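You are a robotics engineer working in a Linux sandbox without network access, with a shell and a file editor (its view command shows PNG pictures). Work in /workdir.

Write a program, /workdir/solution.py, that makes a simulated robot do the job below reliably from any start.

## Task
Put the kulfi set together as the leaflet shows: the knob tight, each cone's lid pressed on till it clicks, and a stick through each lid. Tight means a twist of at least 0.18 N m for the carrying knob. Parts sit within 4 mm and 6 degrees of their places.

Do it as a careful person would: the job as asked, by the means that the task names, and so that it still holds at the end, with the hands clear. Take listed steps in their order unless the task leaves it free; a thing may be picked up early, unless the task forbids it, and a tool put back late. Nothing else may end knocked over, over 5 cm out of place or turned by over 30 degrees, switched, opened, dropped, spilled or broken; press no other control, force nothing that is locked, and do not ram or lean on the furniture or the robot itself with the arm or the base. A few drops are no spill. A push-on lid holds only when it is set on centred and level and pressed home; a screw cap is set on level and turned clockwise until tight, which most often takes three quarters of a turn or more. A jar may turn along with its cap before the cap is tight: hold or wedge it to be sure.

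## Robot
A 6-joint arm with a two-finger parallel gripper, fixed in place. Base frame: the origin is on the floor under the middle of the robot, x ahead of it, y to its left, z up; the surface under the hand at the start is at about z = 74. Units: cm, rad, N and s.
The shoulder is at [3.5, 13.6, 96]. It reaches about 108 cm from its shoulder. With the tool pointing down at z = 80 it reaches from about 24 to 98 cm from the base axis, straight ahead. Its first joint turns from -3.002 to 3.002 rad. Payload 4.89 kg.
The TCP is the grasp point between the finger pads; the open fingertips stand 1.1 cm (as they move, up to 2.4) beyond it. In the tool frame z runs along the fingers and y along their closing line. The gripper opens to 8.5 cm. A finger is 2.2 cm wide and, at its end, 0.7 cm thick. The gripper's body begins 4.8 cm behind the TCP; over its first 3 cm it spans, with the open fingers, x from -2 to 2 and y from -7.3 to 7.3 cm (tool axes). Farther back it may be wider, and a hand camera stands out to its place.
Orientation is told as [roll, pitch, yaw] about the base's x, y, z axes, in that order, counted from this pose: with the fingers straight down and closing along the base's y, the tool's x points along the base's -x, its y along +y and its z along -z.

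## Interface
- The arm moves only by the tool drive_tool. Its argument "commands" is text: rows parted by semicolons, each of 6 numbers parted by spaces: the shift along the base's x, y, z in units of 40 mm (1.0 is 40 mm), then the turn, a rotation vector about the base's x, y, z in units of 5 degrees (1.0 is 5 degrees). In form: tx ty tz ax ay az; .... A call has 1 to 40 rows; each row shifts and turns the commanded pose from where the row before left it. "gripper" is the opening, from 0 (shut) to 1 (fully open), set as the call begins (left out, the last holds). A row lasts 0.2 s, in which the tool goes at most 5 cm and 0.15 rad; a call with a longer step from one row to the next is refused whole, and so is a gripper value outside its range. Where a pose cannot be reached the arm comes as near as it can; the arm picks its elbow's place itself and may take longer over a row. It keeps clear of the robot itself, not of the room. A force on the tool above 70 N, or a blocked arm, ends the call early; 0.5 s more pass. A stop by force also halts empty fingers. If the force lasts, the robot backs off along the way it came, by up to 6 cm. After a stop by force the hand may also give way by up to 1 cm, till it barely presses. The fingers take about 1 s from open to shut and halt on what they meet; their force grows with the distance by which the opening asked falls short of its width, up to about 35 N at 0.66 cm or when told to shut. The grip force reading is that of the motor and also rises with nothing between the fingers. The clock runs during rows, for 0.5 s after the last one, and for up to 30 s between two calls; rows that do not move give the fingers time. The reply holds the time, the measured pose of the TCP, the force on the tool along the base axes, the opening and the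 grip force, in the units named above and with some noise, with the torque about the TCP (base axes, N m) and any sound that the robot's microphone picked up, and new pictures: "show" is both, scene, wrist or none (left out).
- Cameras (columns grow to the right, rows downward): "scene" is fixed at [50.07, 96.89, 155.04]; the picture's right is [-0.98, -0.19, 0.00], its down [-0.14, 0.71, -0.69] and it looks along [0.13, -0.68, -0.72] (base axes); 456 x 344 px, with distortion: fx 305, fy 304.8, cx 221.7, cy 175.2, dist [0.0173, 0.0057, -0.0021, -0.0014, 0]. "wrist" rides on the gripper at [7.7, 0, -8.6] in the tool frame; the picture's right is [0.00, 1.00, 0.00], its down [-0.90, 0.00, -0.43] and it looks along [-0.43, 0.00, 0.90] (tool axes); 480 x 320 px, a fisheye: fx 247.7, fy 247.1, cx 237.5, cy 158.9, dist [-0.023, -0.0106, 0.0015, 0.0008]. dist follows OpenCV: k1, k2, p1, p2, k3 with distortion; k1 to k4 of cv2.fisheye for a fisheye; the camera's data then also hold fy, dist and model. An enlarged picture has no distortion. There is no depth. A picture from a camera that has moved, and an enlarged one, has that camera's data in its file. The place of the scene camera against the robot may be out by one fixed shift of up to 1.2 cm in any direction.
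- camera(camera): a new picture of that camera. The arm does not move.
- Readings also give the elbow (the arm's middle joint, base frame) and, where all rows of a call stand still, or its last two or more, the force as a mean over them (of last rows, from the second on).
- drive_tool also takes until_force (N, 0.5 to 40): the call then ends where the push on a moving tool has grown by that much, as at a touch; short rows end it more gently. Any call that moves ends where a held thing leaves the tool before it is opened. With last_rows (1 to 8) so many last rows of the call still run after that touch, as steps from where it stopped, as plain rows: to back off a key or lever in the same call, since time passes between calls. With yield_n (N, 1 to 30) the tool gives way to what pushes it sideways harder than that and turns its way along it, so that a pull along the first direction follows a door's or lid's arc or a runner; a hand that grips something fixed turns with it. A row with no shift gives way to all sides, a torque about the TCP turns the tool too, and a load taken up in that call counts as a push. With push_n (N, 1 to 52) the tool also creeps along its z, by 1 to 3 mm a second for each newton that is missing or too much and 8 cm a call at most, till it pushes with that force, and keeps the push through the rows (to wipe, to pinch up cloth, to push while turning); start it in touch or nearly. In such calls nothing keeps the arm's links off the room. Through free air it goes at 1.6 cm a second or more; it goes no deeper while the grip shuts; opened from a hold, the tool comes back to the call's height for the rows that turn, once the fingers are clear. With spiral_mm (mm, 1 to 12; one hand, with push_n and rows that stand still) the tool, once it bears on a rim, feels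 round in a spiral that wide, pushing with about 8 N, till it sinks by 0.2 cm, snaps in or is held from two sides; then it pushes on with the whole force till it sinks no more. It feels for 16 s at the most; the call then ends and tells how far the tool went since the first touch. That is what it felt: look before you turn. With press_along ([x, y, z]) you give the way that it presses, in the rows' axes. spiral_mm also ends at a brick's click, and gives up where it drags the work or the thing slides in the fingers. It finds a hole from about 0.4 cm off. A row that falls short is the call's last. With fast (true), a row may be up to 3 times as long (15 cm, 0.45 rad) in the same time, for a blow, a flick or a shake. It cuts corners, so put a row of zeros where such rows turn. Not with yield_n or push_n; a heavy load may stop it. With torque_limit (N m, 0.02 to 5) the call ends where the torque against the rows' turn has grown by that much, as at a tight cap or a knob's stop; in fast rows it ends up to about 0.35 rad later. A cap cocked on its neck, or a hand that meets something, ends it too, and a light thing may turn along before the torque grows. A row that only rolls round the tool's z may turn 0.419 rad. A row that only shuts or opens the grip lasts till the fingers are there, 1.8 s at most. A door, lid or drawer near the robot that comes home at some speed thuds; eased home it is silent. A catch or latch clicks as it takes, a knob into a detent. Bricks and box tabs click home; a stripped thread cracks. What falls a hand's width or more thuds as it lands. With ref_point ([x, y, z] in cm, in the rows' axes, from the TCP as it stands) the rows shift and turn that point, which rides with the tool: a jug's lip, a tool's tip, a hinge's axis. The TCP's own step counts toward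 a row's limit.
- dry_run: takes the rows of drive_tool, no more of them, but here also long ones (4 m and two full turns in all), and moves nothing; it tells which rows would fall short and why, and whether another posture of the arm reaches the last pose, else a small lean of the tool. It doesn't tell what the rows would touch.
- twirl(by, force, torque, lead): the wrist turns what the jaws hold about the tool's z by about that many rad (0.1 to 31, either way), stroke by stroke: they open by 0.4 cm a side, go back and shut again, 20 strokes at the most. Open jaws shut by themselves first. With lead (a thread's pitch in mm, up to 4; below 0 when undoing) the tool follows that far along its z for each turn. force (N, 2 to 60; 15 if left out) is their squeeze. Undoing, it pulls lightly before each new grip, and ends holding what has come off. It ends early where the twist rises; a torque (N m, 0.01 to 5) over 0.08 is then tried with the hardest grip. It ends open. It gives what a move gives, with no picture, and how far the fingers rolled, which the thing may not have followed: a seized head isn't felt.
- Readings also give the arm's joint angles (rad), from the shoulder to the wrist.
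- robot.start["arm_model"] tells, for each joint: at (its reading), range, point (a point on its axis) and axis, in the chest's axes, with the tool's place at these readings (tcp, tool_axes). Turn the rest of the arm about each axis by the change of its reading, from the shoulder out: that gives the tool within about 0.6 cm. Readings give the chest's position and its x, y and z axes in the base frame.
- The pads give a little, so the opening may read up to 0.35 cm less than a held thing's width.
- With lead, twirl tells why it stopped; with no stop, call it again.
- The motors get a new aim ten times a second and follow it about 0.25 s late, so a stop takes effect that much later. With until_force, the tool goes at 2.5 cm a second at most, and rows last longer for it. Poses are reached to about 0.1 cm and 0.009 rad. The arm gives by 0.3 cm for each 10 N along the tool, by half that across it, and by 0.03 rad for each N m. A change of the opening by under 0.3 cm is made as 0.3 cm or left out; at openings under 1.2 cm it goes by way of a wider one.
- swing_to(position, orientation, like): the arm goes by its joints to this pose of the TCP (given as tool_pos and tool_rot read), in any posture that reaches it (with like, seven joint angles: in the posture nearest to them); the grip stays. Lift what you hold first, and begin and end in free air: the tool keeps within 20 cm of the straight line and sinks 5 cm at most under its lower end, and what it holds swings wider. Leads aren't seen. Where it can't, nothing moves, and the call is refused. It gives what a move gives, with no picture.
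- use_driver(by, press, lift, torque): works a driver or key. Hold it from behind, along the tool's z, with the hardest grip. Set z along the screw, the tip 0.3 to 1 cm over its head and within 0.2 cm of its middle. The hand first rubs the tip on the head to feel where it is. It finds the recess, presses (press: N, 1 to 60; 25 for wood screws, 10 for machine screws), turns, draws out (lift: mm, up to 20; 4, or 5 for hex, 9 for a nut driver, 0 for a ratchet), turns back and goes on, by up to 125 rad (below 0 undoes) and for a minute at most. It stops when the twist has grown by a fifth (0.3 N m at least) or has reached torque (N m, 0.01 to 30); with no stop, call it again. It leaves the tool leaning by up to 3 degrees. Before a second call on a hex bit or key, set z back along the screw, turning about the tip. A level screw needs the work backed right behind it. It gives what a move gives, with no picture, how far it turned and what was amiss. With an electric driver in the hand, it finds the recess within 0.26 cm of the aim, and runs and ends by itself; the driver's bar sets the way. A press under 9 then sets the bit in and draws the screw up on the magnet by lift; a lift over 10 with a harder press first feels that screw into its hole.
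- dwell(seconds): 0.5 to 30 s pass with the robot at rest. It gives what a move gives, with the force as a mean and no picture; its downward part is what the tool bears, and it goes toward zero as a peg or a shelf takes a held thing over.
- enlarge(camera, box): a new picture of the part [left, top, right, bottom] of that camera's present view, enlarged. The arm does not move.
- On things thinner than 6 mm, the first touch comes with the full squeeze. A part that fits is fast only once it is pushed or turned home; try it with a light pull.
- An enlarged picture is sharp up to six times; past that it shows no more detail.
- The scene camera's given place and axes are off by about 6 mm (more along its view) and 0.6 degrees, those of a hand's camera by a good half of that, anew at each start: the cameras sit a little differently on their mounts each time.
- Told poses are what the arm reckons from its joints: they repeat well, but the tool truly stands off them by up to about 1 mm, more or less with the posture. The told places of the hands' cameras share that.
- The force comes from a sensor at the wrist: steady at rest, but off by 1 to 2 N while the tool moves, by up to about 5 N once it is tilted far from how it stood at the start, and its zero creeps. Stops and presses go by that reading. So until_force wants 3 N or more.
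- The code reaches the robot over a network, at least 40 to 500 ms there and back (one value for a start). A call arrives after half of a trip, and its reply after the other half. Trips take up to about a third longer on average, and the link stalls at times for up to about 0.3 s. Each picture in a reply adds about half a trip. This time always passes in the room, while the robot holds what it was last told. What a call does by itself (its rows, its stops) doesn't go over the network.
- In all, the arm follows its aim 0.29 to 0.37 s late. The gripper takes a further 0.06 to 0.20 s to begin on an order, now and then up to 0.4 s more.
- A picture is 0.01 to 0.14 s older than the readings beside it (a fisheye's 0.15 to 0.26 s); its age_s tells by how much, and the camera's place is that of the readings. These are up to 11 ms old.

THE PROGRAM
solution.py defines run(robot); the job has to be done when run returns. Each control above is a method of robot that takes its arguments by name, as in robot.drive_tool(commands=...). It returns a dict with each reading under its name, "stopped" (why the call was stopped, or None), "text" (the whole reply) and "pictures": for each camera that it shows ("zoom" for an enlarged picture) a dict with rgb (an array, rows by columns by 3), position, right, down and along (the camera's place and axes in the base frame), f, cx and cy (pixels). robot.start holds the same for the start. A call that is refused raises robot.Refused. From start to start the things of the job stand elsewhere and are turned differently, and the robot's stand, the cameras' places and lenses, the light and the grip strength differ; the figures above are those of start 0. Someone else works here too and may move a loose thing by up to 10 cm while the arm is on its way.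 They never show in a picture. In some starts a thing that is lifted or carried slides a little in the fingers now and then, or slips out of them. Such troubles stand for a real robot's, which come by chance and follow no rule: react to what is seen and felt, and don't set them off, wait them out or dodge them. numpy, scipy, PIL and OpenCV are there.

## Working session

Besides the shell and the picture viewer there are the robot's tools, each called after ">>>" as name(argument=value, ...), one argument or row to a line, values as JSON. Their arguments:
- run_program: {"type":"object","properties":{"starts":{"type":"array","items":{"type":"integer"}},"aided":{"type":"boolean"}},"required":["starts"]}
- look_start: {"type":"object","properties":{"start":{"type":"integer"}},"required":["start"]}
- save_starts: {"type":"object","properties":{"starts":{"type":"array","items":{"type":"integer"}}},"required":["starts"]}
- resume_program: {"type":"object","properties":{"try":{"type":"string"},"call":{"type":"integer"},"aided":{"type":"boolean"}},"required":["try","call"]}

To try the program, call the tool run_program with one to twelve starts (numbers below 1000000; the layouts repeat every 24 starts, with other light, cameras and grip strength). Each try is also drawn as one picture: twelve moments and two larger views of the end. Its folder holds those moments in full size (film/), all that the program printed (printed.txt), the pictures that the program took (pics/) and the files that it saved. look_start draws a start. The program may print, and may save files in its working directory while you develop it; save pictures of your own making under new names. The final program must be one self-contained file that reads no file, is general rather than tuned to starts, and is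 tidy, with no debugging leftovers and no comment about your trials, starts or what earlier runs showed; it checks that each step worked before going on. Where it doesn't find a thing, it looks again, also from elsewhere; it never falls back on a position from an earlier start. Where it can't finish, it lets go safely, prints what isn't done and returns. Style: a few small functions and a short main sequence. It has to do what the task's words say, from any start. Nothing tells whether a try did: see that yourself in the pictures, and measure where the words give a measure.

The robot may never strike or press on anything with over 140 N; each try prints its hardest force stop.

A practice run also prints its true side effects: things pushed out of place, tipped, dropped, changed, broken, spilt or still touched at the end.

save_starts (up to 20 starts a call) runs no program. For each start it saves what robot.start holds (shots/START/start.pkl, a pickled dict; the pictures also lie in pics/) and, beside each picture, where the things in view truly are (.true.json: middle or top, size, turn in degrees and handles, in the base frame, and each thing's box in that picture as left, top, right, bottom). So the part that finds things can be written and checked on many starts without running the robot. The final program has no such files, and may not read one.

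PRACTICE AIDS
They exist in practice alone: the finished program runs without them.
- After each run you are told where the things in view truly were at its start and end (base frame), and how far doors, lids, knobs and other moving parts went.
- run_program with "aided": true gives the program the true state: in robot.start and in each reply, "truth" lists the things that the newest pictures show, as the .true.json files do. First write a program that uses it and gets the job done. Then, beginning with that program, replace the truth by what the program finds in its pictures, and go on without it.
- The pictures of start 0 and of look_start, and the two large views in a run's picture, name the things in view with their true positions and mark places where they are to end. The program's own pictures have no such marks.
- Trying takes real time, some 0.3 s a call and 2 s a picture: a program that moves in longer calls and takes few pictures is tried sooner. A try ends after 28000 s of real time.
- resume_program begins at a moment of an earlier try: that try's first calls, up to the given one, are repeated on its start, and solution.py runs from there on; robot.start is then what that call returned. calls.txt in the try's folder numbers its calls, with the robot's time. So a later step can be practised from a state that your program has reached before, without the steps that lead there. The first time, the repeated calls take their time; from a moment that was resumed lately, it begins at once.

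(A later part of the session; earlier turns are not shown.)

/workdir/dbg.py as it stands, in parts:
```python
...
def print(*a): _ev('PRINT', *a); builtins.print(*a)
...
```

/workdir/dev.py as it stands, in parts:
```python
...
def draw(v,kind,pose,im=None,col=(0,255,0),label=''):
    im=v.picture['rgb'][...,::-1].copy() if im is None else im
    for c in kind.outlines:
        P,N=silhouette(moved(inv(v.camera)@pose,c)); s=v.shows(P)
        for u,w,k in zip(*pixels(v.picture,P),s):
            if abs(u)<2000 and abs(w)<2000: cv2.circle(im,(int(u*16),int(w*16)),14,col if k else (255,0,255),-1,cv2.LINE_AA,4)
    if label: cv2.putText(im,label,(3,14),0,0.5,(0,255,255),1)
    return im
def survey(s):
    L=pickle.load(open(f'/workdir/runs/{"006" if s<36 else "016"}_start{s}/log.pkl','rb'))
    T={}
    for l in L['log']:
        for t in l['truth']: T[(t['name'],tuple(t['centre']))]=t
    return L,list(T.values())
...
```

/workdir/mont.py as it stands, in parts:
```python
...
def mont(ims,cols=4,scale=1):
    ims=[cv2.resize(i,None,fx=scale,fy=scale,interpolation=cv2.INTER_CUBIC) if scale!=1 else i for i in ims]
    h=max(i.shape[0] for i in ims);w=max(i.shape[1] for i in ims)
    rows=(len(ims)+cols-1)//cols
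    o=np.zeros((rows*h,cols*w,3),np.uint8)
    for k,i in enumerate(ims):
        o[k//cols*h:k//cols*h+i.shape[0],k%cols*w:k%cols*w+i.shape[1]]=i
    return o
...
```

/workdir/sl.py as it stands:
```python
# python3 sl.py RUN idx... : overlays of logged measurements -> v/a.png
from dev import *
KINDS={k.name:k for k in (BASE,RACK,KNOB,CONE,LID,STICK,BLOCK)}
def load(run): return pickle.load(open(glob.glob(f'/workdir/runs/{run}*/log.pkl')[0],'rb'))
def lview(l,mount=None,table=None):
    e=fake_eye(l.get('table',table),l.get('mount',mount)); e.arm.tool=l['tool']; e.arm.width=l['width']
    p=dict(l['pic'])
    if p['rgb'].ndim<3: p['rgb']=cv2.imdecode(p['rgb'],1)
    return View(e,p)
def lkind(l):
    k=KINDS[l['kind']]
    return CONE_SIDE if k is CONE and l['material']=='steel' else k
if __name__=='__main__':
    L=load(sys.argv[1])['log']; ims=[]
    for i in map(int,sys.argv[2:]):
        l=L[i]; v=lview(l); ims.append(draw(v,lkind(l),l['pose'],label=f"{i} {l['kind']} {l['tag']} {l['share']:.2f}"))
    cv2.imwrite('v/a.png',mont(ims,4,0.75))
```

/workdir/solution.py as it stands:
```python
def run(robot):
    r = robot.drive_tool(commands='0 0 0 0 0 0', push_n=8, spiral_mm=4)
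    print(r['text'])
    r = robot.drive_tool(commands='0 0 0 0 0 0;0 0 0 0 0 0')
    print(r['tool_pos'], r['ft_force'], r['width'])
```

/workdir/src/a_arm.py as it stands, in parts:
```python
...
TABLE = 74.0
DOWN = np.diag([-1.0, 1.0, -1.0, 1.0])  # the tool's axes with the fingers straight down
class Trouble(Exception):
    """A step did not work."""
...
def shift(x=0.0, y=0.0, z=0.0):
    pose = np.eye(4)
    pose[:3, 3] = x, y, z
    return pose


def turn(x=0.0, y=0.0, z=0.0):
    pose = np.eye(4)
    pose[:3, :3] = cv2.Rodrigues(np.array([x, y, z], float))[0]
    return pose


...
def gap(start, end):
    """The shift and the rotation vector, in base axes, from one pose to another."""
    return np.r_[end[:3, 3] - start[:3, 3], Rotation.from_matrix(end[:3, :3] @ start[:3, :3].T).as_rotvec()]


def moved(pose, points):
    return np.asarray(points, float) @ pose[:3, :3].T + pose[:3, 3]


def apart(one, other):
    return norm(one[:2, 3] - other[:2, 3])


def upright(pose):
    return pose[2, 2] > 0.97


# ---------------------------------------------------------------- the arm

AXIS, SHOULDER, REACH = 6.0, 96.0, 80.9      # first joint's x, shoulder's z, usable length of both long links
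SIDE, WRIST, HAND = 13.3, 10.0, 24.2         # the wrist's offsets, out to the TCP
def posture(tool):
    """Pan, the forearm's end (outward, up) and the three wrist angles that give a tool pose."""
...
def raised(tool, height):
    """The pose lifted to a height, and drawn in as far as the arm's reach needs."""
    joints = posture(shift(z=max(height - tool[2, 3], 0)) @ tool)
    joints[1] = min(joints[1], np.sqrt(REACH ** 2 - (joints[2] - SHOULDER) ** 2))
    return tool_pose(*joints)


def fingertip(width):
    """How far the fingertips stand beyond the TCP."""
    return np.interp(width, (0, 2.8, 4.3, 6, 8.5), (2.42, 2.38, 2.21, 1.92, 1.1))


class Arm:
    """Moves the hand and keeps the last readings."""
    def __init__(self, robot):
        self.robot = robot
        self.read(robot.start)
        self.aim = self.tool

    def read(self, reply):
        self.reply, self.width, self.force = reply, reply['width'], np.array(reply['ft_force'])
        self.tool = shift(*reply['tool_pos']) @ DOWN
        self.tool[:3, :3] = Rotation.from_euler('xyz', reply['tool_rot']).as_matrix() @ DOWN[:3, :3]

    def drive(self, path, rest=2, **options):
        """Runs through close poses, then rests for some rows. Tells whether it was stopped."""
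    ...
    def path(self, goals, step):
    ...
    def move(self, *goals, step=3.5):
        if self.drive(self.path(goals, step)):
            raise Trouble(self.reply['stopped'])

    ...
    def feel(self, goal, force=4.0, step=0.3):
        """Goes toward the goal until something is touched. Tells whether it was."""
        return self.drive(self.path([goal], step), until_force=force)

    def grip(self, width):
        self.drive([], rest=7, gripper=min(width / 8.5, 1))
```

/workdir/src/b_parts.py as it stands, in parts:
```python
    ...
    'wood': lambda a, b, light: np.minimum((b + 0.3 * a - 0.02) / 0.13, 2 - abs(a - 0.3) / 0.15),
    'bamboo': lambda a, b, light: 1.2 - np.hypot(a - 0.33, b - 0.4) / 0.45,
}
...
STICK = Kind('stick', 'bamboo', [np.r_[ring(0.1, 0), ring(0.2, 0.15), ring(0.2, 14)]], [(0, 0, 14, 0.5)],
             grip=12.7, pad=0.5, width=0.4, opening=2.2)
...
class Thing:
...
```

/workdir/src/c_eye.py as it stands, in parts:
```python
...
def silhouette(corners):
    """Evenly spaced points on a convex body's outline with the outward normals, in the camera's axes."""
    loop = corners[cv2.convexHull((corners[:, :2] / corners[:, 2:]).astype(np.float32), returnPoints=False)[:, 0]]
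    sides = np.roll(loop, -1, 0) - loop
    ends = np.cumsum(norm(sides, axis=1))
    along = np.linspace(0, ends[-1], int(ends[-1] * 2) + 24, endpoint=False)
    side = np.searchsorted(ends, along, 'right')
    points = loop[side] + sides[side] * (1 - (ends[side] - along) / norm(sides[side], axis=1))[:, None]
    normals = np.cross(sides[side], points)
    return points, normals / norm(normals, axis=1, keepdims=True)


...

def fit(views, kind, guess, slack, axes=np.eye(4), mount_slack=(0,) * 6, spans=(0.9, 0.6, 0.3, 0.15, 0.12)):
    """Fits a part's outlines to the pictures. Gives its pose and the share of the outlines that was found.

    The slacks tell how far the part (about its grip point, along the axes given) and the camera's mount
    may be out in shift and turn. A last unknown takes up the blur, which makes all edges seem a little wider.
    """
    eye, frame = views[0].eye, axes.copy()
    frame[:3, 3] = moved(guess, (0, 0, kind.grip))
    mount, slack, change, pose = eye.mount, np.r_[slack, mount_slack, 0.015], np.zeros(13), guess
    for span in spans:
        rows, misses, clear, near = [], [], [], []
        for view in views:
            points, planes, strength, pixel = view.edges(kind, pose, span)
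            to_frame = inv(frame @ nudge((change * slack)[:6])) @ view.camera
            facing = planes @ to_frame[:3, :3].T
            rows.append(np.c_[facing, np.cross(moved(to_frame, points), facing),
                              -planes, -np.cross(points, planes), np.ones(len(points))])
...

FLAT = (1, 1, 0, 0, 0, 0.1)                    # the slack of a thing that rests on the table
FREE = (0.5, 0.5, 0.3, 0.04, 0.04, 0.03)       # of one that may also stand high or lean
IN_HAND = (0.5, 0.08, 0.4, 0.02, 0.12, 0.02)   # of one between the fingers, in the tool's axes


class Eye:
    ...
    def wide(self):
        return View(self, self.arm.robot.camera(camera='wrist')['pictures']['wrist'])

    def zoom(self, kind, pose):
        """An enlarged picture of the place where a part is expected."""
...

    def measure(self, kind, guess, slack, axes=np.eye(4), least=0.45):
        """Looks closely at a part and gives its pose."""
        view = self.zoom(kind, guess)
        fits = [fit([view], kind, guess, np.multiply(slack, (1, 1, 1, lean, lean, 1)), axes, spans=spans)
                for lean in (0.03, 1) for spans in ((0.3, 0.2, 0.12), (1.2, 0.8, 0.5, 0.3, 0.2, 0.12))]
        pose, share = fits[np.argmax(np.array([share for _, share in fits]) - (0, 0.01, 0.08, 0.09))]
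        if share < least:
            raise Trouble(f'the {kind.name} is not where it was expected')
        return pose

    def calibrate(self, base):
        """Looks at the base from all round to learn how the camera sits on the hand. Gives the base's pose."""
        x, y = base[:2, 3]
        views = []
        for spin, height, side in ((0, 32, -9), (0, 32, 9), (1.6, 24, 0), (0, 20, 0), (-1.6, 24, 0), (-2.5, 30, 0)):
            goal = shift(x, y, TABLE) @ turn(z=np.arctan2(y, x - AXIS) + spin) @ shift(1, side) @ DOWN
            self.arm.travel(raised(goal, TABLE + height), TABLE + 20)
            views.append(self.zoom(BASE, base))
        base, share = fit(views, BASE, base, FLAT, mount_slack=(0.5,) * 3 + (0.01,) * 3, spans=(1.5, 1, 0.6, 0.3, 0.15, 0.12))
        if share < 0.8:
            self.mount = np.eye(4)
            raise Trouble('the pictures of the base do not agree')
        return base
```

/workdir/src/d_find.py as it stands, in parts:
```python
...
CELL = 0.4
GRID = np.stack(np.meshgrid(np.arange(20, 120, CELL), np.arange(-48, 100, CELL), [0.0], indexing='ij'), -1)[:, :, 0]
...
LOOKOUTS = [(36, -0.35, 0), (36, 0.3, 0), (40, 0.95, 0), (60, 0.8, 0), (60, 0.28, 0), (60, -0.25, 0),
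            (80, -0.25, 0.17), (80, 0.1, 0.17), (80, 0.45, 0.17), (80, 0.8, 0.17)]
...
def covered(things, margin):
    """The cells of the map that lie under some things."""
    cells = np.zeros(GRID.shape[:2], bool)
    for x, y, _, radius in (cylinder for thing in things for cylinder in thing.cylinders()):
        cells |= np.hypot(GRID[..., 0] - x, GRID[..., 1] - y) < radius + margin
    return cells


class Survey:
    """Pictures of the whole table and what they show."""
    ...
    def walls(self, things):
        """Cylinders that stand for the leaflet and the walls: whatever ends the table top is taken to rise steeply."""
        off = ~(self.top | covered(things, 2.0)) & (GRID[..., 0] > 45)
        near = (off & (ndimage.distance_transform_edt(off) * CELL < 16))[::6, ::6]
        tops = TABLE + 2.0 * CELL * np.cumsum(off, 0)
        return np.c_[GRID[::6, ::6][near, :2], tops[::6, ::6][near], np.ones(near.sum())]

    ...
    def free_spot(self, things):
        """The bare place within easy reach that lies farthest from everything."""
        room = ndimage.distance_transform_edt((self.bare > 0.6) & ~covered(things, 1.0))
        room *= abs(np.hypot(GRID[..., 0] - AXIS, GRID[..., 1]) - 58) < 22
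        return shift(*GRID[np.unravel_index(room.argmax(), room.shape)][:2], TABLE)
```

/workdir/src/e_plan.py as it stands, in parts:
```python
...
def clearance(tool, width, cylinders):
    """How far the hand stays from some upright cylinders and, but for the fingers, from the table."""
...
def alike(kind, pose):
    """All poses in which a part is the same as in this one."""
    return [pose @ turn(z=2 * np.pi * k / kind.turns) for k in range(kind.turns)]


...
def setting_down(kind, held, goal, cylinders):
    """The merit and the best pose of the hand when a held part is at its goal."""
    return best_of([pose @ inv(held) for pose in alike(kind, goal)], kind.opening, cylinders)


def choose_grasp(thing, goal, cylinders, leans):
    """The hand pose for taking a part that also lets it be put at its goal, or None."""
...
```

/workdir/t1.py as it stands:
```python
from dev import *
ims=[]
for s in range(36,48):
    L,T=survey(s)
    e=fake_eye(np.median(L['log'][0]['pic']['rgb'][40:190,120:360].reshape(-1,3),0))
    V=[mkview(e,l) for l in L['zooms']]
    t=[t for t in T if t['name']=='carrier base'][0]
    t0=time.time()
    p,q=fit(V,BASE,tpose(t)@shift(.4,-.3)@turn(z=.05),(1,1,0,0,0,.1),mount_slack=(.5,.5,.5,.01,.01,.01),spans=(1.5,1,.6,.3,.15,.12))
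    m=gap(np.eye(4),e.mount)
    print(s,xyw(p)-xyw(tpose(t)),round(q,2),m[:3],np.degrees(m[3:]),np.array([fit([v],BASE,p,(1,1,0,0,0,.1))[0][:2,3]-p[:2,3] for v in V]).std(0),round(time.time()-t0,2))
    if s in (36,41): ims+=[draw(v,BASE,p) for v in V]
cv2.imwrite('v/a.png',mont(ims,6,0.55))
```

View /workdir/v/a.png

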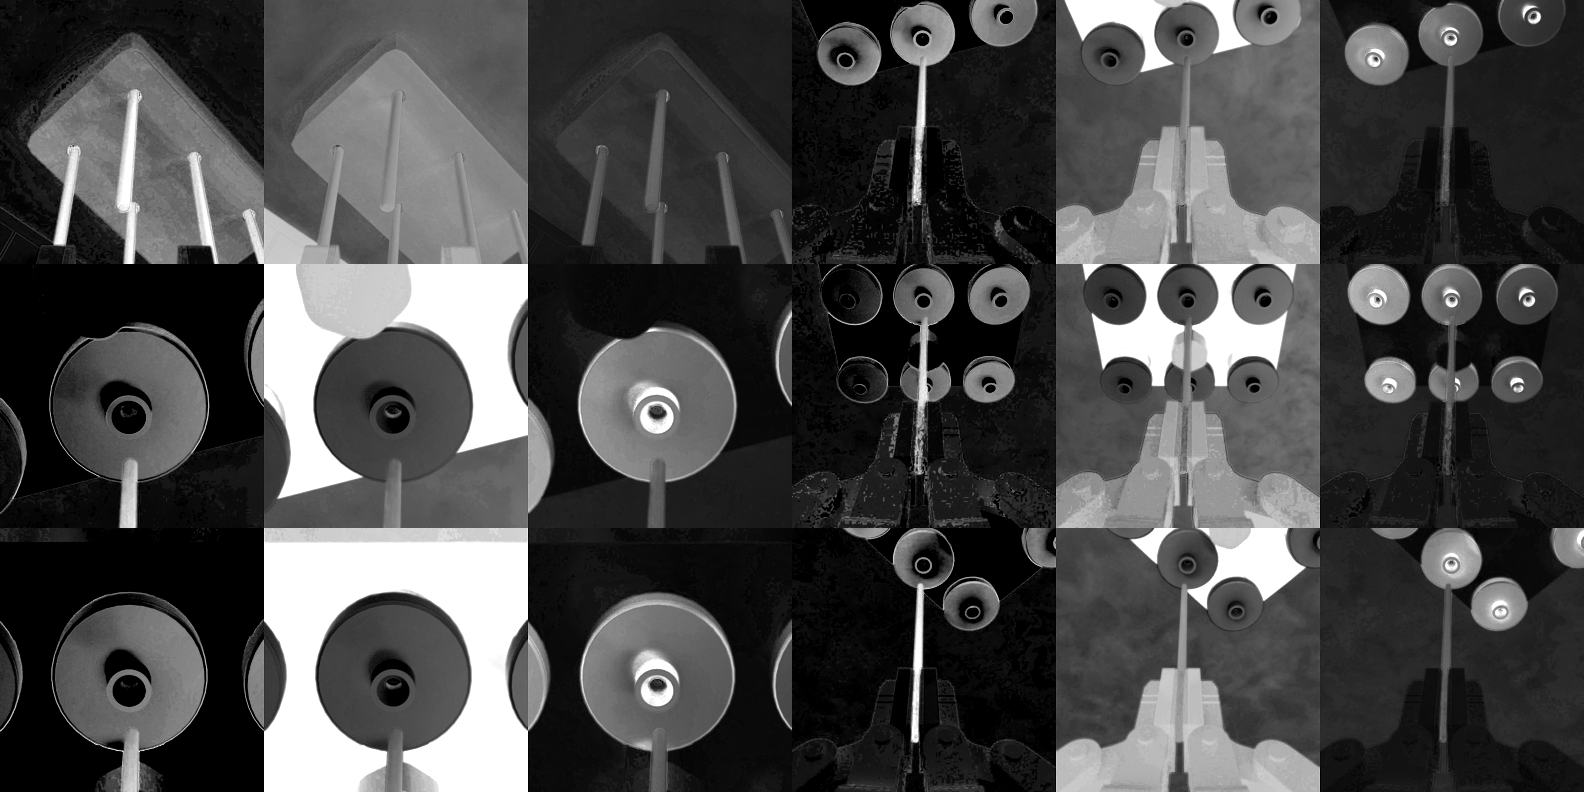

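```bash
cd /workdir && python3 - <<'E'
def sub(f,a,b):
    s=open(f).read(); assert a in s,(f,a); open(f,'w').write(s.replace(a,b))
sub('src/b_parts.py',"1.2 - np.hypot(a - 0.33, b - 0.4) / 0.45","1.25 - np.hypot(a - 0.3, b - 0.36) / 0.31")
sub('src/c_eye.py','''    """Evenly spaced points on a convex body's outline with the outward normals, in the camera's axes."""''','''    """Points on a convex body's outline, closer where it bends, with the outward normals, in the camera's axes."""''')
sub('src/c_eye.py','''    ends = np.cumsum(norm(sides, axis=1))
    along = np.linspace(0, ends[-1], int(ends[-1] * 2) + 24, endpoint=False)
    side = np.searchsorted(ends, along, 'right')
    points = loop[side] + sides[side] * (1 - (ends[side] - along) / norm(sides[side], axis=1))[:, None]
''','''    ends = np.r_[0, np.cumsum(norm(sides, axis=1) ** 0.7)]
    along = np.interp(np.linspace(0, ends[-1], int(ends[-1] * 2) + 24, endpoint=False), ends, range(len(ends)))
    side = along.astype(int)
    points = loop[side] + sides[side] * (along - side)[:, None]
''')
sub('src/c_eye.py',"def fit(views, kind, guess, slack, axes=np.eye(4), mount_slack","def fit(views, kind, guess, slack, mount_slack")
sub('src/c_eye.py','''    The slacks tell how far the part (about its grip point, along the axes given) and the camera's mount
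    may be out in shift and turn. A last unknown takes up the blur, which makes all edges seem a little wider.
    """
    eye, frame = views[0].eye, axes.copy()
    frame[:3, 3] = moved(guess, (0, 0, kind.grip))
''','''    The slacks tell how far the part (about its grip point) and the camera's mount may be out in shift
    and turn. A last unknown takes up the blur, which makes all edges seem a little wider.
    """
    eye, frame = views[0].eye, shift(*moved(guess, (0, 0, kind.grip)))
''')
sub('src/c_eye.py','''FLAT = (1, 1, 0, 0, 0, 0.1)                    # the slack of a thing that rests on the table
FREE = (0.5, 0.5, 0.3, 0.04, 0.04, 0.03)       # of one that may also stand high or lean
IN_HAND = (0.5, 0.08, 0.4, 0.02, 0.12, 0.02)   # of one between the fingers, in the tool's axes
''','''FLAT = (1, 1, 0, 0, 0, 0.1)                 # the slack of a thing that rests at a known height
LEANING = (0.3, 0.3, 0, 0.04, 0.04, 0)      # of one that may also lean
FREE = (0.5, 0.5, 0.4, 0.1, 0.1, 0.05)      # of one that may also stand high
''')
s=open('src/c_eye.py').read(); i=s.index("    def measure(self, kind, guess"); j=s.index("    def calibrate")
s=s[:i]+'''    def measure(self, kind, guess, *slacks, least=0.3):
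        """Looks closely at a part and gives its pose. A later slack counts only where it fits clearly better."""
        view = self.zoom(kind, guess)
        fits = [(*fit([view], kind, guess, slack, spans=spans), 0.08 * rank) for rank, slack in enumerate(slacks)
                for spans in ((0.3, 0.2, 0.12), (1.2, 0.8, 0.5, 0.3, 0.2, 0.12))]
        pose, share, _ = max(fits, key=lambda result: result[1] - result[2])
        if share < least:
            raise Trouble(f'the {kind.name} is not where it was expected')
        return pose

'''+s[j:]
open('src/c_eye.py','w').write(s)
E
python3 - <<'E'
import sys; sys.path.insert(0,'/workdir')
from sl import *
L=pickle.load(open('/workdir/runs/019_start50/log.pkl','rb'))['log']
ims=[]
for i in (69,70,75,76,71,73,77,79):
    l=L[i]; v=lview(l); g=l['guess']
    if i in (73,79): g=l['tool']@inv(L[i-2]['tool'])@L[i-2]['guess']
    o=[]
    for sl in (LEANING,FREE):
      for sp in ((0.3, 0.2, 0.12), (1.2, 0.8, 0.5, 0.3, 0.2, 0.12)):
        p,s=fit([v],STICK,g,sl,spans=sp); o.append((s,p)); print(i,round(s,2),moved(inv(l['tool'])@p,[(0,0,0),(0,0,12.7)]).ravel().round(2),end=' | ')
    print()
    ims.append(draw(v,STICK,o[1][1]))
cv2.imwrite('/workdir/v/a.png',mont(ims,4,0.9))
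E
```

```text
69 0.69 [-0.14  0.15 20.16 -0.15 -0.03  7.46] | 69 0.71 [-0.15  0.15 20.16 -0.15 -0.03  7.46] | 69 0.67 [ 0.12  0.17 20.04 -0.08 -0.02  7.34] | 69 0.65 [ 0.68  0.21 20.04 -0.04 -0.01  7.36] | 
70 0.69 [ 0.27  0.18 13.21  0.14 -0.04  0.51] | 70 0.73 [ 0.55  0.2  13.2   0.2  -0.04  0.51] | 70 0.71 [ 0.58  0.2  13.12  0.24 -0.04  0.42] | 70 0.73 [ 0.59  0.21 13.11  0.24 -0.04  0.42] | 
75 0.67 [ 2.66  0.4  19.95  0.87  0.13  7.38] | 75 0.65 [ 3.13  0.46 19.88  0.91  0.13  7.37] | 75 0.65 [ 3.17  0.44 19.76  0.96  0.13  7.26] | 75 0.65 [ 3.18  0.44 19.76  0.96  0.13  7.26] | 
76 0.73 [ 2.08  0.26 13.    0.23 -0.06  0.44] | 76 0.73 [ 2.08  0.26 13.    0.23 -0.06  0.44] | 76 0.67 [ 2.92  0.29 12.84  0.29 -0.04  0.42] | 76 0.73 [ 2.09  0.26 12.99  0.24 -0.07  0.43] | 
71 0.75 [ 0.08  0.12 13.21  0.1   0.13  0.51] | 71 0.72 [ 0.55  0.13 13.2   0.26  0.14  0.51] | 71 0.88 [-0.51  0.09 13.28  0.12  0.14  0.6 ] | 71 0.72 [ 0.52  0.13 13.34  0.13  0.13  0.64] | 
73 0.72 [ 0.35  0.11 13.21  0.09  0.14  0.51] | 73 0.72 [ 0.35  0.11 13.21  0.06  0.13  0.51] | 73 0.72 [ 0.34  0.11 13.24  0.01  0.14  0.55] | 73 0.7 [ 0.33  0.11 13.25  0.01  0.13  0.55] | 
77 0.86 [ 2.13  0.11 13.01  0.12  0.11  0.47] | 77 0.82 [ 2.13  0.11 13.01  0.28  0.12  0.45] | 77 0.86 [ 2.13  0.12 13.03  0.09  0.1   0.49] | 77 0.82 [ 2.13  0.11 13.03  0.11  0.11  0.5 ] | 
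79 1.0 [ 1.58  0.05 13.08  0.17  0.05  0.46] | 79 1.0 [ 1.58  0.05 13.08  0.17  0.05  0.46] | 79 1.0 [ 1.58  0.05 13.06  0.21  0.05  0.43] | 79 1.0 [ 1.58  0.05 13.05  0.21  0.05  0.43] | 
```

View /workdir/v/a.png

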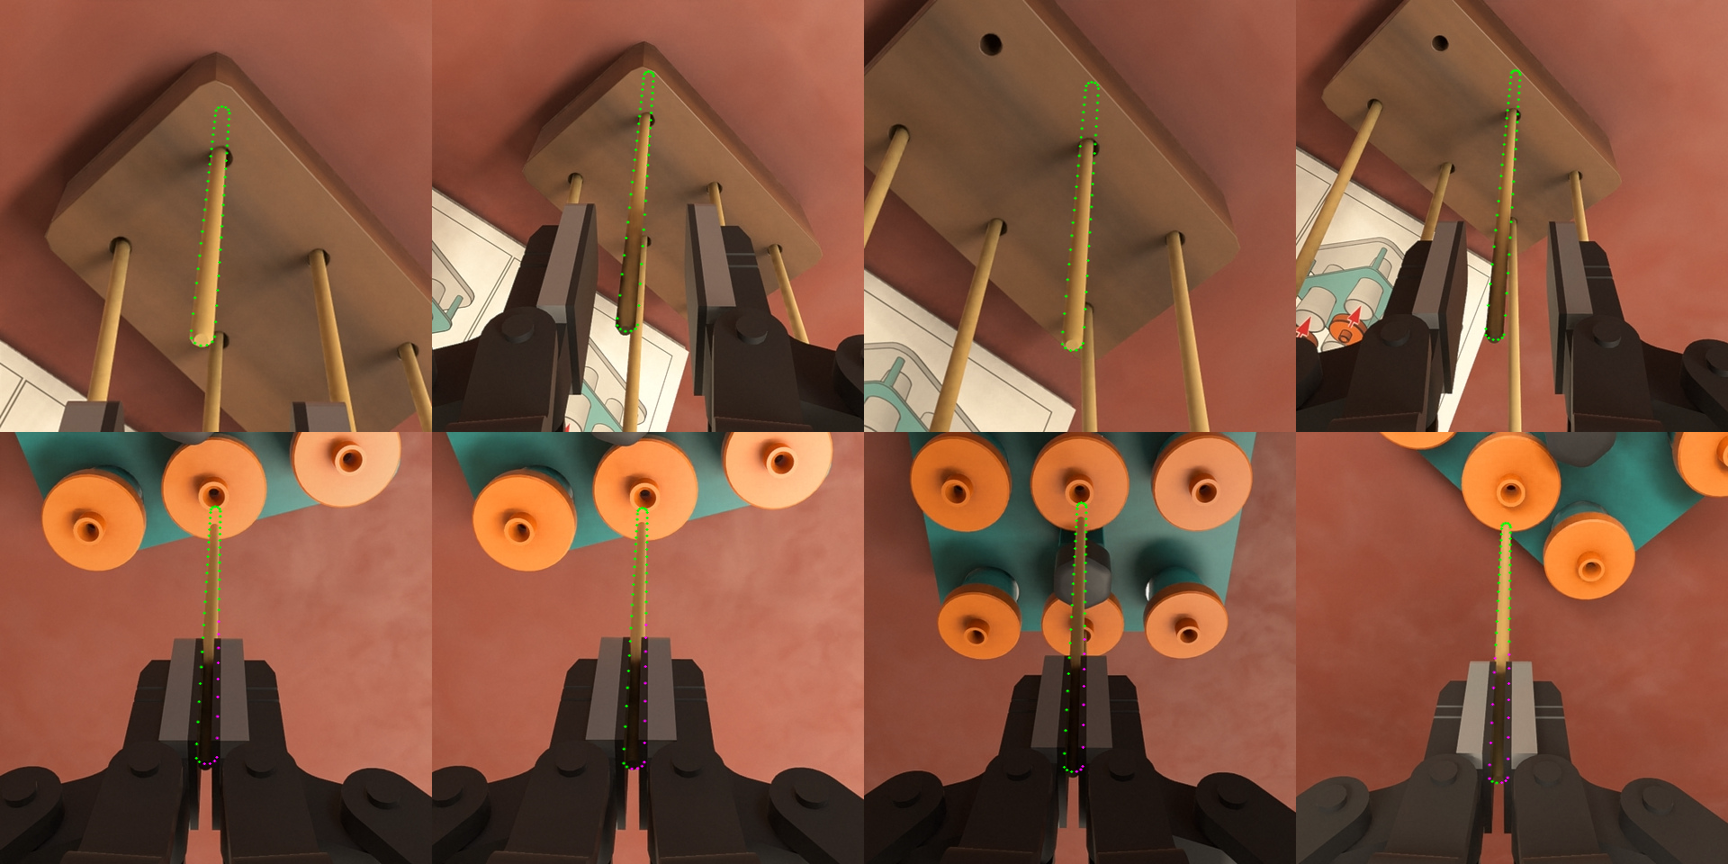

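```bash
cd /workdir && python3 - <<'E'
def sub(f,a,b):
    s=open(f).read(); assert a in s,(f,a); open(f,'w').write(s.replace(a,b))
sub('src/a_arm.py','''        self.robot = robot
        self.read(robot.start)''','''        self.robot, self.sounds = robot, ''
        self.read(robot.start)''')
sub('src/a_arm.py','''np.array(reply['ft_force'])
''','''np.array(reply['ft_force'])
        self.sounds += str(reply.get('heard') or '')
''')
sub('src/a_arm.py','''    def grip(self, width):
        self.drive([], rest=7, gripper=min(width / 8.5, 1))
''','''    def spiral(self):
        """Feels round for the hole with a light push downward. Tells whether it was found."""
        self.drive([], rest=1, push_n=8, spiral_mm=5, press_along=[0, 0, -1])
        return 'it sank' in str(self.reply['stopped'])

    def grip(self, width):
        self.drive([], rest=4, gripper=min(width / 8.5, 1))
''')
sub('src/d_find.py','''        """The bare place within easy reach that lies farthest from everything."""
        room = ndimage.distance_transform_edt((self.bare > 0.6) & ~covered(things, 1.0))
        room *= abs(np.hypot(GRID[..., 0] - AXIS, GRID[..., 1]) - 58) < 22
        return shift(*GRID[np.unravel_index(room.argmax(), room.shape)][:2], TABLE)
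''','''        """A bare place within easy reach that has room all round and lies near the first of some things."""
        room = CELL * ndimage.distance_transform_edt((self.bare > 0.6) & ~covered(things, 1.0))
        room *= abs(np.hypot(GRID[..., 0] - AXIS, GRID[..., 1]) - 58) < 22
        merit = np.minimum(room, 13) - 0.04 * norm(GRID - things[0].pose[:3, 3] * (1, 1, 0), axis=-1)
        return shift(*GRID[np.unravel_index(merit.argmax(), merit.shape)][:2], TABLE)
''')
sub('src/a_arm.py','''def upright(pose):
    return pose[2, 2] > 0.97
''','''def upright(pose):
    return pose[2, 2] > 0.97


def heading(pose):
    return np.arctan2(pose[1, 0] - pose[0, 1], pose[0, 0] + pose[1, 1])
''')
E
cat > src/f_job.py <<'E'


# ---------------------------------------------------------------- the steps that the parts have in common

CLEAR = TABLE + 17.0  # a level above everything that stands on the table


def stood_up(kind, pose, foot=None):
    """The upright pose with the same grip point and heading."""
    x, y, z = moved(pose, (0, 0, kind.grip))
    return shift(x, y, z - kind.grip if foot is None else foot) @ turn(z=heading(pose))


class Job:
    """What is where, and how a part is found, taken and set down."""

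    def __init__(self, robot):
        self.arm = Arm(robot)
        self.eye = Eye(self.arm)
        self.base = self.survey = self.walls = None
        self.loose = []                   # the things on the table
        self.fitted = []                  # the kind and the seat of each part that is in its place
        self.kind = self.held = None      # the part in the hand and its pose in the tool's axes

    def assembly(self):
        return [Thing(BASE, self.base)] + [Thing(kind, self.base @ seat) for kind, seat in self.fitted]

    def missing(self, kind):
        return len(SEATS[kind]) - sum(other is kind for other, _ in self.fitted) - (self.kind is kind)

    def obstacles(self, but=None):
        things = [thing for thing in self.assembly() + self.loose if thing is not but]
        return np.r_[[cylinder for thing in things for cylinder in thing.cylinders()], self.walls]

    def free_spot(self):
        return self.survey.free_spot(self.assembly() + self.loose)

    def travel(self, goal):
        """Takes the hand to a pose, keeping it and its load above everything on the way."""
        hang = 3.0 if self.kind is None else max(norm(self.held[:3, 3]) + 2.0 * (self.kind is RACK), 3.0)
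        self.arm.travel(goal, CLEAR + hang)

    def look_around(self):
        """Looks over the whole table and finds the base and, with an empty hand, every loose part."""
        views = []
        if self.kind is None:
            self.arm.move(raised(self.arm.aim, CLEAR + 3))
            self.arm.grip(8.5)
        for distance, bearing, lean in LOOKOUTS:
            self.travel(shift(AXIS) @ turn(z=bearing) @ shift(distance, 0, TABLE + 34) @ turn(y=-lean) @ DOWN)
            views.append(self.eye.wide())
        if self.eye.table_colour is None:
            self.eye.table_colour = np.median([view.picture['rgb'][40:190, 120:360] for view in views[:6]], (0, 1, 2))
        self.survey = Survey(views)
        self.find_base()
        if self.kind is None:
            self.find_parts()
        self.walls = self.survey.walls(self.assembly() + self.loose)

    def find_base(self):
        if self.fitted:
            found = [shift(z=-1) @ pose for pose in self.survey.find(RACK, 'teal', 5.0, 1, rest=shift(z=1), least=0.2)]
        else:
            found = self.survey.find(BASE, 'steel', 1.0, 1)
        if not found:
            raise Trouble('the base is not to be seen')
        if self.base is None:
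            self.base = self.eye.calibrate(found[0])
        else:
            self.base = min(alike(BASE, found[0]), key=lambda pose: norm(gap(self.base, pose)[3:]))

    def find_parts(self):
        self.loose = []

        def find(kind, material, height, look=None, **how):
            count = (self.missing(kind) if kind in SEATS else 1) - sum(thing.kind is kind for thing in self.loose)
            if count > 0:
                poses = self.survey.find(look or kind, material, height, count, self.assembly() + self.loose, **how)
                self.loose += [Thing(kind, pose) for pose in poses]

        find(RACK, 'teal', 4.0)
        find(BLOCK, 'wood', 2.5, least=0.15)
        for block in [thing for thing in self.loose if thing.kind is BLOCK]:
            fits = [fit(self.survey.views, STICK, block.pose @ shift(x, y, 0.5), LEANING, spans=(0.6, 0.4, 0.2)) for x, y in SOCKETS]
            fits = sorted(fits, key=lambda result: -result[1])[:self.missing(STICK)]
            self.loose += [Thing(STICK, stood_up(STICK, pose)) for pose, share in fits if share > 0.25]
        find(LID, 'orange', 1.0, least=0.3)
        find(CONE, 'dark', 8.2)
        find(KNOB, 'dark', 1.8)
        find(CONE, 'steel', 2.3, look=CONE_SIDE, rest=CONE_LYING)

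    def measure(self, thing):
        """The pose of a loose part, from close by."""
        if thing.kind is STICK and upright(thing.pose):
            return stood_up(STICK, self.eye.measure(STICK, thing.pose, LEANING))
        look = CONE_SIDE if thing.kind is CONE and not upright(thing.pose) else thing.kind
        return self.eye.measure(look, thing.pose, FLAT, least=0.45)

    def pick(self, thing, tool):
        """Takes a part with a hand pose, after looking from above and again just before the fingers close."""
        arm, kind = self.arm, thing.kind
        offset = inv(thing.pose) @ tool
        arm.move(raised(arm.aim, CLEAR + 3))
        arm.grip(kind.opening)
        self.travel(shift(z=HOVER) @ tool)
        thing.pose = self.measure(thing)
        tool = thing.pose @ offset
        arm.move(shift(z=HOVER - 1) @ tool)
        if arm.feel(tool, force=6.0, step=0.5):
            raise Trouble(f'the hand met something on its way to the {kind.name}')
        pose = self.measure(thing)
        if apart(pose @ offset, tool) > 0.45:
            raise Trouble(f'the {kind.name} has moved')
        arm.grip(0)
        self.loose.remove(thing)
        self.kind, self.held = kind, inv(arm.tool) @ pose
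        if not kind.width * 0.5 < arm.width < kind.width + 0.5:
            self.let_go()
            raise Trouble(f'the fingers did not close on the {kind.name}')
        arm.move(shift(z=4) @ tool, step=1.5)

    def check_hold(self):
        if self.kind and self.arm.width < self.kind.width * 0.5:
            name, self.kind = self.kind.name, None
            raise Trouble(f'the {name} slipped out of the fingers')

    def let_go(self):
        kind, self.kind = self.kind, None
        self.arm.grip(min(self.arm.width + 1.2, kind.opening))

    def fetch(self, kind, goal):
        """Takes the nearest part of a kind. One that cannot go straight to its goal is first set down in a free place."""
        for thing in sorted((thing for thing in self.loose if thing.kind is kind),
                            key=lambda thing: (not upright(thing.pose), apart(thing.pose, shift(AXIS)))):
            cylinders = self.obstacles(but=thing)
            leans = LEANS if not upright(thing.pose) else LEANS[LEANS > -0.3]
            tool = choose_grasp(thing, goal, cylinders, leans[:1] if kind is KNOB else leans)
            if tool is not None:
                return self.pick(thing, tool)
            tool = choose_grasp(thing, self.free_spot(), cylinders, leans) if kind is not STICK else None
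            if tool is not None:
                self.pick(thing, tool)
                self.put_down()
                return self.fetch(kind, goal)
        raise Trouble(f'no {kind.name} is in sight and in reach')

    def carry(self, goal, height):
        """Brings the held part to a height above a goal."""
        tool = setting_down(self.kind, self.held, goal, self.obstacles())[1]
        if tool is None:
            raise Trouble(f'there is no room to put the {self.kind.name}')
        self.travel(shift(z=height) @ tool)
        self.check_hold()

    def inspect(self):
        """Sees how the held part lies in the fingers."""
        slack = LEANING if self.kind is STICK else FLAT
        self.held = inv(self.arm.tool) @ self.eye.measure(self.kind, self.arm.tool @ self.held, slack, FREE)

    def lower(self, goal, free):
        """Sets the held part straight down on its goal, by touch from a height on. Gives how far above it it stopped."""
        arm, pose = self.arm, self.arm.tool @ self.held
        if self.kind.turns == 2:
            goal = min(alike(self.kind, goal), key=lambda other: norm(gap(pose, other)[3:]))
        else:
            goal = shift(*goal[:3, 3]) @ turn(z=heading(pose))
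        tool = goal @ inv(self.held)
        arm.move(shift(z=max(arm.tool[2, 3] - tool[2, 3], free + 1)) @ tool, shift(z=free) @ tool, step=2.0)
        arm.aim = arm.tool
        touched = arm.feel(shift(z=-1.0) @ tool)
        self.check_hold()
        if not touched:
            raise Trouble(f'the {self.kind.name} met nothing')
        return arm.tool[2, 3] - tool[2, 3]

    def put_down(self):
        """Stands the held part on the table in a free place."""
        spot = self.free_spot()
        self.carry(spot, 4.0)
        self.inspect()
        self.lower(spot, 2.0)
        self.loose.append(Thing(self.kind, stood_up(self.kind, self.arm.tool @ self.held, TABLE)))
        self.let_go()

    def check_base(self):
        """Finds the base anew by the rack on it."""
        self.base = shift(z=-1) @ self.eye.measure(RACK, shift(z=1) @ self.base, FLAT)

    def confirm(self, kind, seat):
        """Draws the hand back and checks that a part is in its place."""
        goal = self.base @ seat
        self.arm.move(shift(z=HOVER) @ self.arm.aim)
        pose = self.eye.measure(kind, goal, FLAT, FREE)
        if norm(gap(goal, pose)[:3]) > 0.45 or pose[2, 2] < np.cos(0.09):
            raise Trouble(f'the {kind.name} is not in its place')
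        self.fitted.append((kind, seat))

    def recover(self, again):
        """Backs off after a trouble. A part still in the hand gets a second try before all is looked at anew."""
        self.arm.drive([], rest=3)
        if self.kind and self.arm.width < self.kind.width * 0.5:
            self.kind = None
        if self.kind and not again:
            return
        if self.kind and self.kind is not STICK:
            self.put_down()
        self.look_around()


# ---------------------------------------------------------------- the leaflet's steps

def seat_rack(job, seat):
    goal = job.base @ seat
    job.carry(goal, 11.5)
    job.inspect()
    if job.lower(goal, 10.7) > 1.5 and (not job.arm.spiral() or job.lower(goal, 0.5) > 1.5):
        raise Trouble('the rack did not go down the post')
    job.let_go()
    job.confirm(RACK, seat)


def screw_knob(job, seat):
    arm = job.arm
    job.carry(job.base @ seat, 6.0)
    job.inspect()
    job.check_base()
    height = job.lower(job.base @ seat, 2.8)
    if height < 0.3 or height > 1.0 and not arm.spiral():
        raise Trouble('the knob did not go onto the thread')
    job.kind = None
    for _ in range(5):
        arm.read(arm.robot.twirl(by=31, lead=1.25, torque=0.27))
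        arm.aim = arm.tool
        if 'rose to the torque' in arm.reply['text']:
            return job.confirm(KNOB, seat)
    raise Trouble('the knob does not get tight')


def stand_cone(job, seat):
    job.carry(job.base @ seat, 9.5)
    job.inspect()
    job.check_base()
    if job.lower(job.base @ seat, 5.5) > 1.5:
        raise Trouble('the cone did not go into its hole')
    job.let_go()
    job.confirm(CONE, seat)


def press_lid(job, seat):
    arm = job.arm
    job.carry(job.base @ seat, 13.0)
    job.inspect()
    goal = job.eye.measure(CONE, job.base @ seat @ shift(z=-7.4), FLAT) @ shift(z=7.4)
    arm.sounds = ''
    if job.lower(goal, 2.2) > 0.45 and not arm.spiral():
        raise Trouble('the lid did not go onto its cone')
    goal = stood_up(LID, arm.tool @ job.held, goal[2, 3])
    job.kind = None
    arm.grip(2.1)
    presses = [pose @ shift(z=1.1 + fingertip(2.1)) @ DOWN for pose in alike(LID, goal)]
    press = max(presses, key=lambda tool: tool[:3, 0] @ arm.tool[:3, 0])
    arm.move(shift(z=1.5) @ arm.aim, shift(z=1.5) @ press, step=1.0)
    arm.feel(shift(z=-0.3) @ press)
    unloaded = arm.force[2]
    while 'snap' not in arm.sounds:
        if arm.force[2] - unloaded > 55 or arm.aim[2, 3] < press[2, 3] - 3.5:
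            raise Trouble('the lid did not click')
        arm.drive(arm.path([shift(z=-0.25) @ arm.aim], 0.13))
    job.confirm(LID, seat)


def push_stick(job, seat):
    job.carry(job.free_spot(), 15.0)
    job.inspect()
    job.carry(job.base @ seat, 13.0)
    goal = job.eye.measure(LID, job.base @ seat @ shift(z=7.0), FLAT) @ shift(z=-7.0)
    sight = np.r_[job.arm.tool[:2, 0], 0] / norm(job.arm.tool[:2, 0])
    for offset in (0, 0.5, -0.5, 1.0, -1.0):  # the camera is least sure along its line of sight
        if job.lower(shift(*offset * sight) @ goal, 10.5) < 3.0:
            job.let_go()
            job.arm.move(shift(z=HOVER) @ job.arm.aim)
            return job.fitted.append((STICK, seat))
        job.arm.move(shift(z=2.0) @ job.arm.aim)
    raise Trouble('the stick did not go through its lid')


def install(job, kind, seat, finish):
    """Fetches a part and fits it. After a trouble it tries again."""
    for attempt in range(4):
        try:
            if attempt or job.survey is None:
                job.recover(again=attempt % 2 == 0)
            if job.kind is None:
                job.fetch(kind, job.base @ seat)
            return finish(job, seat)
        except Trouble as trouble:
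            print(f'{kind.name}: {trouble}')
    raise Trouble(f'a {kind.name} could not be fitted')


def run(robot):
    job = Job(robot)
    try:
        for kind, finish in ((RACK, seat_rack), (KNOB, screw_knob), (CONE, stand_cone), (LID, press_lid), (STICK, push_stick)):
            for seat in SEATS[kind]:
                install(job, kind, seat, finish)
        print('The kulfi set is put together.')
    except Trouble as trouble:
        print(f'Not done: {trouble}.')
    job.arm.move(raised(job.arm.aim, TABLE + 34))
E
cat > dbg.py <<'E'


# ================================================================ dev logging
import pickle, time as _time, traceback, builtins
_LOG = []; _EV = []; _J = {}; _CALLS = []
np.set_printoptions(precision=2, suppress=True, linewidth=200)
def _f(a, n=2): return ','.join(f'{x:.{n}f}' for x in np.ravel(a))
def _ev(*a):
    _EV.append(f"[{_J.get('n', 0)} t{_J['job'].arm.reply['time_s'] if 'job' in _J else 0:.0f}] " + ' '.join(str(x) for x in a))
class _Robot:
    def __init__(s, r): s._r = r; s.start = r.start; s.Refused = r.Refused
    def __getattr__(s, k):
        f = getattr(s._r, k)
        def g(**a):
            _J['n'] = _J.get('n', 0) + 1
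            r = f(**a)
            if 'tool_pos' in r: _CALLS.append((_J['n'], k, {x: y for x, y in a.items() if x != 'commands'}, {x: r.get(x) for x in ('time_s', 'tool_pos', 'tool_rot', 'ft_force', 'width', 'stopped', 'heard')}))
            if k == 'twirl': _ev('twirl', _f(r['tool_pos']), _f(r['torque']), r['text'].split('\n')[-1][:70])
            elif k == 'drive_tool' and (r['stopped'] or r.get('heard')):
                why = r['stopped'] or ''
                _ev('touch' if 'as was asked' in why else 'SPIRAL' if 'spiral_mm' in a else 'STOP' if why else 'sound', _f(r['tool_pos']), _f(r['ft_force'], 0), r['width'], r.get('heard') or '', '' if 'as was asked' in why else why[11:90],
                    *[l[-24:] for l in r['text'].split('\n') if 'first touch' in l])
            return r
        return g
_fit = fit
def fit(*a, **k):
    r = _fit(*a, **k); _J.setdefault('fits', []).append(r); _J['view'] = a[0][0]; return r
_measure = Eye.measure
def _m(self, kind, guess, *slacks, **k):
    _J['fits'] = []
    try: return _measure(self, kind, guess, *slacks, **k)
    finally:
        if _J['fits']:
            fits = _J['fits']; best = int(np.argmax([s - 0.08 * (i // 2) for i, (_, s) in enumerate(fits)]))
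            pose, share = fits[best]; v = _J['view']; piv = shift(z=kind.grip if kind is not STICK else 0)
            g = gap(inv(v.tool) @ guess @ piv, inv(v.tool) @ pose @ piv); tag = traceback.extract_stack()[-2].name
            _ev(f'#{len(_LOG)} {tag} {kind.name} q={share:.2f}' + ('F' if best > 1 else ''), _f(pose[:3, 3]), 'd', _f(g[:3]), _f(np.degrees(g[3:]), 0))
            p = dict(v.picture); p['rgb'] = cv2.imencode('.jpg', p['rgb'], [1, 96, cv2.IMWRITE_JPEG_SAMPLING_FACTOR, cv2.IMWRITE_JPEG_SAMPLING_FACTOR_444])[1]
            _LOG.append(dict(pic=p, tool=v.tool, width=v.width, kind=kind.name, material=kind.material, guess=guess, pose=pose, share=share, slacks=slacks, fits=fits, mount=self.mount, table=self.table_colour, tag=tag, call=_J['n'], best=best))
Eye.measure = _m
_look = Job.look_around
def _l(self):
    try: _look(self)
    finally:
        if self.survey is not None:
            _J.setdefault('surveys', []).append(dict(views=[dict(pic=v.picture, tool=v.tool, width=v.width) for v in self.survey.views], mount=self.eye.mount, table=self.eye.table_colour, base=self.base, fitted=[(k.name, s) for k, s in self.fitted]))
            _ev('SURVEY', ' '.join(f"{t.kind.name[0]}{'' if upright(t.pose) else '*'}({t.pose[0, 3]:.0f},{t.pose[1, 3]:.0f})" for t in self.loose))
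Job.look_around = _l
_pick = Job.pick
def _p(self, thing, tool):
    _ev('pick', thing.kind.name, _f(thing.pose[:3, 3], 1), 'tilt', round(float(np.degrees(np.arccos(-tool[2, 2].clip(-1, 1))))), 'spin', posture(tool)[5].round(1), 'room', round(clearance(tool, thing.kind.opening, self.obstacles(thing)), 1))
    _pick(self, thing, tool); _ev('width', self.arm.width)
Job.pick = _p
_lower = Job.lower
def _lo(self, goal, *a, **k):
    r = _lower(self, goal, *a, **k); _ev('lowered', self.kind.name, f'{r:.2f}', 'off', _f((self.arm.tool @ self.held)[:2, 3] - goal[:2, 3])); return r
Job.lower = _lo
_init = Job.__init__
def _i(self, robot): _init(self, robot); _J['job'] = self
Job.__init__ = _i
def print(*a): _ev('PRINT', *a); builtins.print(*[str(x)[:70] for x in a])
_run = run
def run(robot):
    t0 = _time.time()
    try: _run(_Robot(robot))
    except Exception: _ev(traceback.format_exc()); builtins.print(traceback.format_exc()[-300:])
    finally:
        _ev('real', round(_time.time() - t0)); open('events.txt', 'w').write('\n'.join(_EV) + '\n')
        pickle.dump(dict(log=_LOG, surveys=_J.get('surveys'), calls=_CALLS), open('log.pkl', 'wb'))
E
cat > ev.py <<'E'
# python3 ev.py RUN : anomalies of each start ; ev.py RUN START from to : raw events by call number
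import sys,glob,re
run=sys.argv[1]
if len(sys.argv)>2:
    for l in open(glob.glob(f'/workdir/runs/{run}_start{sys.argv[2]}/events.txt')[0]):
        m=re.match(r'\[(\d+) ',l)
        if not m or int(sys.argv[3])<=int(m[1])<=int(sys.argv[4]): print(l.rstrip()[:230])
    sys.exit()
NOM={'rack':(-.2,.25),'knob':(.6,1),'cone':(-.2,.2),'lid':(.1,.45),'stick':(-.25,.25)}
for f in sorted(glob.glob(f'/workdir/runs/{run}*/events.txt'),key=lambda f:(f.split('/')[-2][:3],int(f.split('start')[1].split('/')[0]))):
    print('==',f.split('/')[-2]); n=0
    for l in open(f):
        w=l.split(); show=False
        if not l.startswith('['): show=True
        elif w[2]=='SURVEY':
            n+=1; c=''.join(sorted(x.split('(')[0] for x in w[3:])); show=n>1 or c!='bcccccckllllllrssssss'
        elif w[2] in('PRINT','STOP','SPIRAL'): show=True
        elif w[2]=='sound': show=w[-1]!='snap'
        elif w[2]=='lowered': show=not NOM[w[3]][0]<float(w[4])<NOM[w[3]][1]
        elif w[2]=='pick': show=int(w[6])>24
        elif w[2][0]=='#':
            d=[abs(float(x)) for x in w[8].split(',')]; q=float(w[5][2:6])
            show='F' in w[5] or q<(.55 if w[3]!='check_base' else .35) or max(d)>(.9 if w[4]=='stick' else .45 if w[3]=='measure' else .28)
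        if show: print(' ',l.rstrip()[:200])
E
python3 t1.py 36 37 38 2>&1 | tail -8 | cut -c1-200; cat src/*.py dbg.py > solution.py; python3 -c "import solution"
```

```text
40 [-0.088 -0.035  0.    -0.331] 1.0 [0.117 0.008 0.223] [0.201 0.01  0.364] [0.01 0.02] 0.09
41 [0.066 0.157 0.    0.084] 1.0 [ 0.089 -0.056  0.661] [0.075 0.393 0.073] [0.009 0.017] 0.1
42 [ 0.083 -0.086  0.    -0.062] 1.0 [0.064 0.034 0.299] [-0.297  0.208  0.266] [0.013 0.02 ] 0.1
43 [-0.067 -0.021  0.     0.065] 1.0 [-0.305 -0.295  0.174] [ 0.302 -0.042  0.387] [0.007 0.02 ] 0.09
44 [-0.05  -0.047  0.    -0.505] 0.99 [ 0.35   0.148 -0.211] [-0.353  0.085  0.255] [0.021 0.014] 0.1
45 [-0.112  0.101  0.    -0.378] 1.0 [-0.029  0.082  0.233] [ 0.077 -0.123  0.1  ] [0.01  0.012] 0.09
46 [-0.082  0.107  0.    -0.052] 1.0 [-0.142 -0.052 -0.561] [-0.259 -0.089  0.202] [0.007 0.014] 0.1
47 [ 0.023  0.074  0.    -0.484] 1.0 [-0.148  0.17   0.389] [ 0.144 -0.184 -0.277] [0.006 0.017] 0.1
```

```bash
cd /workdir && python3 - <<'E'
def sub(f,a,b):
    s=open(f).read(); assert a in s,(f,a); open(f,'w').write(s.replace(a,b))
sub('src/f_job.py','''    if job.lower(goal, 10.7) > 1.5 and (not job.arm.spiral() or job.lower(goal, 0.5) > 1.5):
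''','''    if job.lower(goal, 10.7) > 6.0:
        job.arm.spiral()
    if (job.arm.tool @ job.held)[2, 3] > goal[2, 3] + 1.8:
''')
E
cat src/*.py dbg.py > solution.py; python3 -c "import solution"
```

```text
(no output)
```

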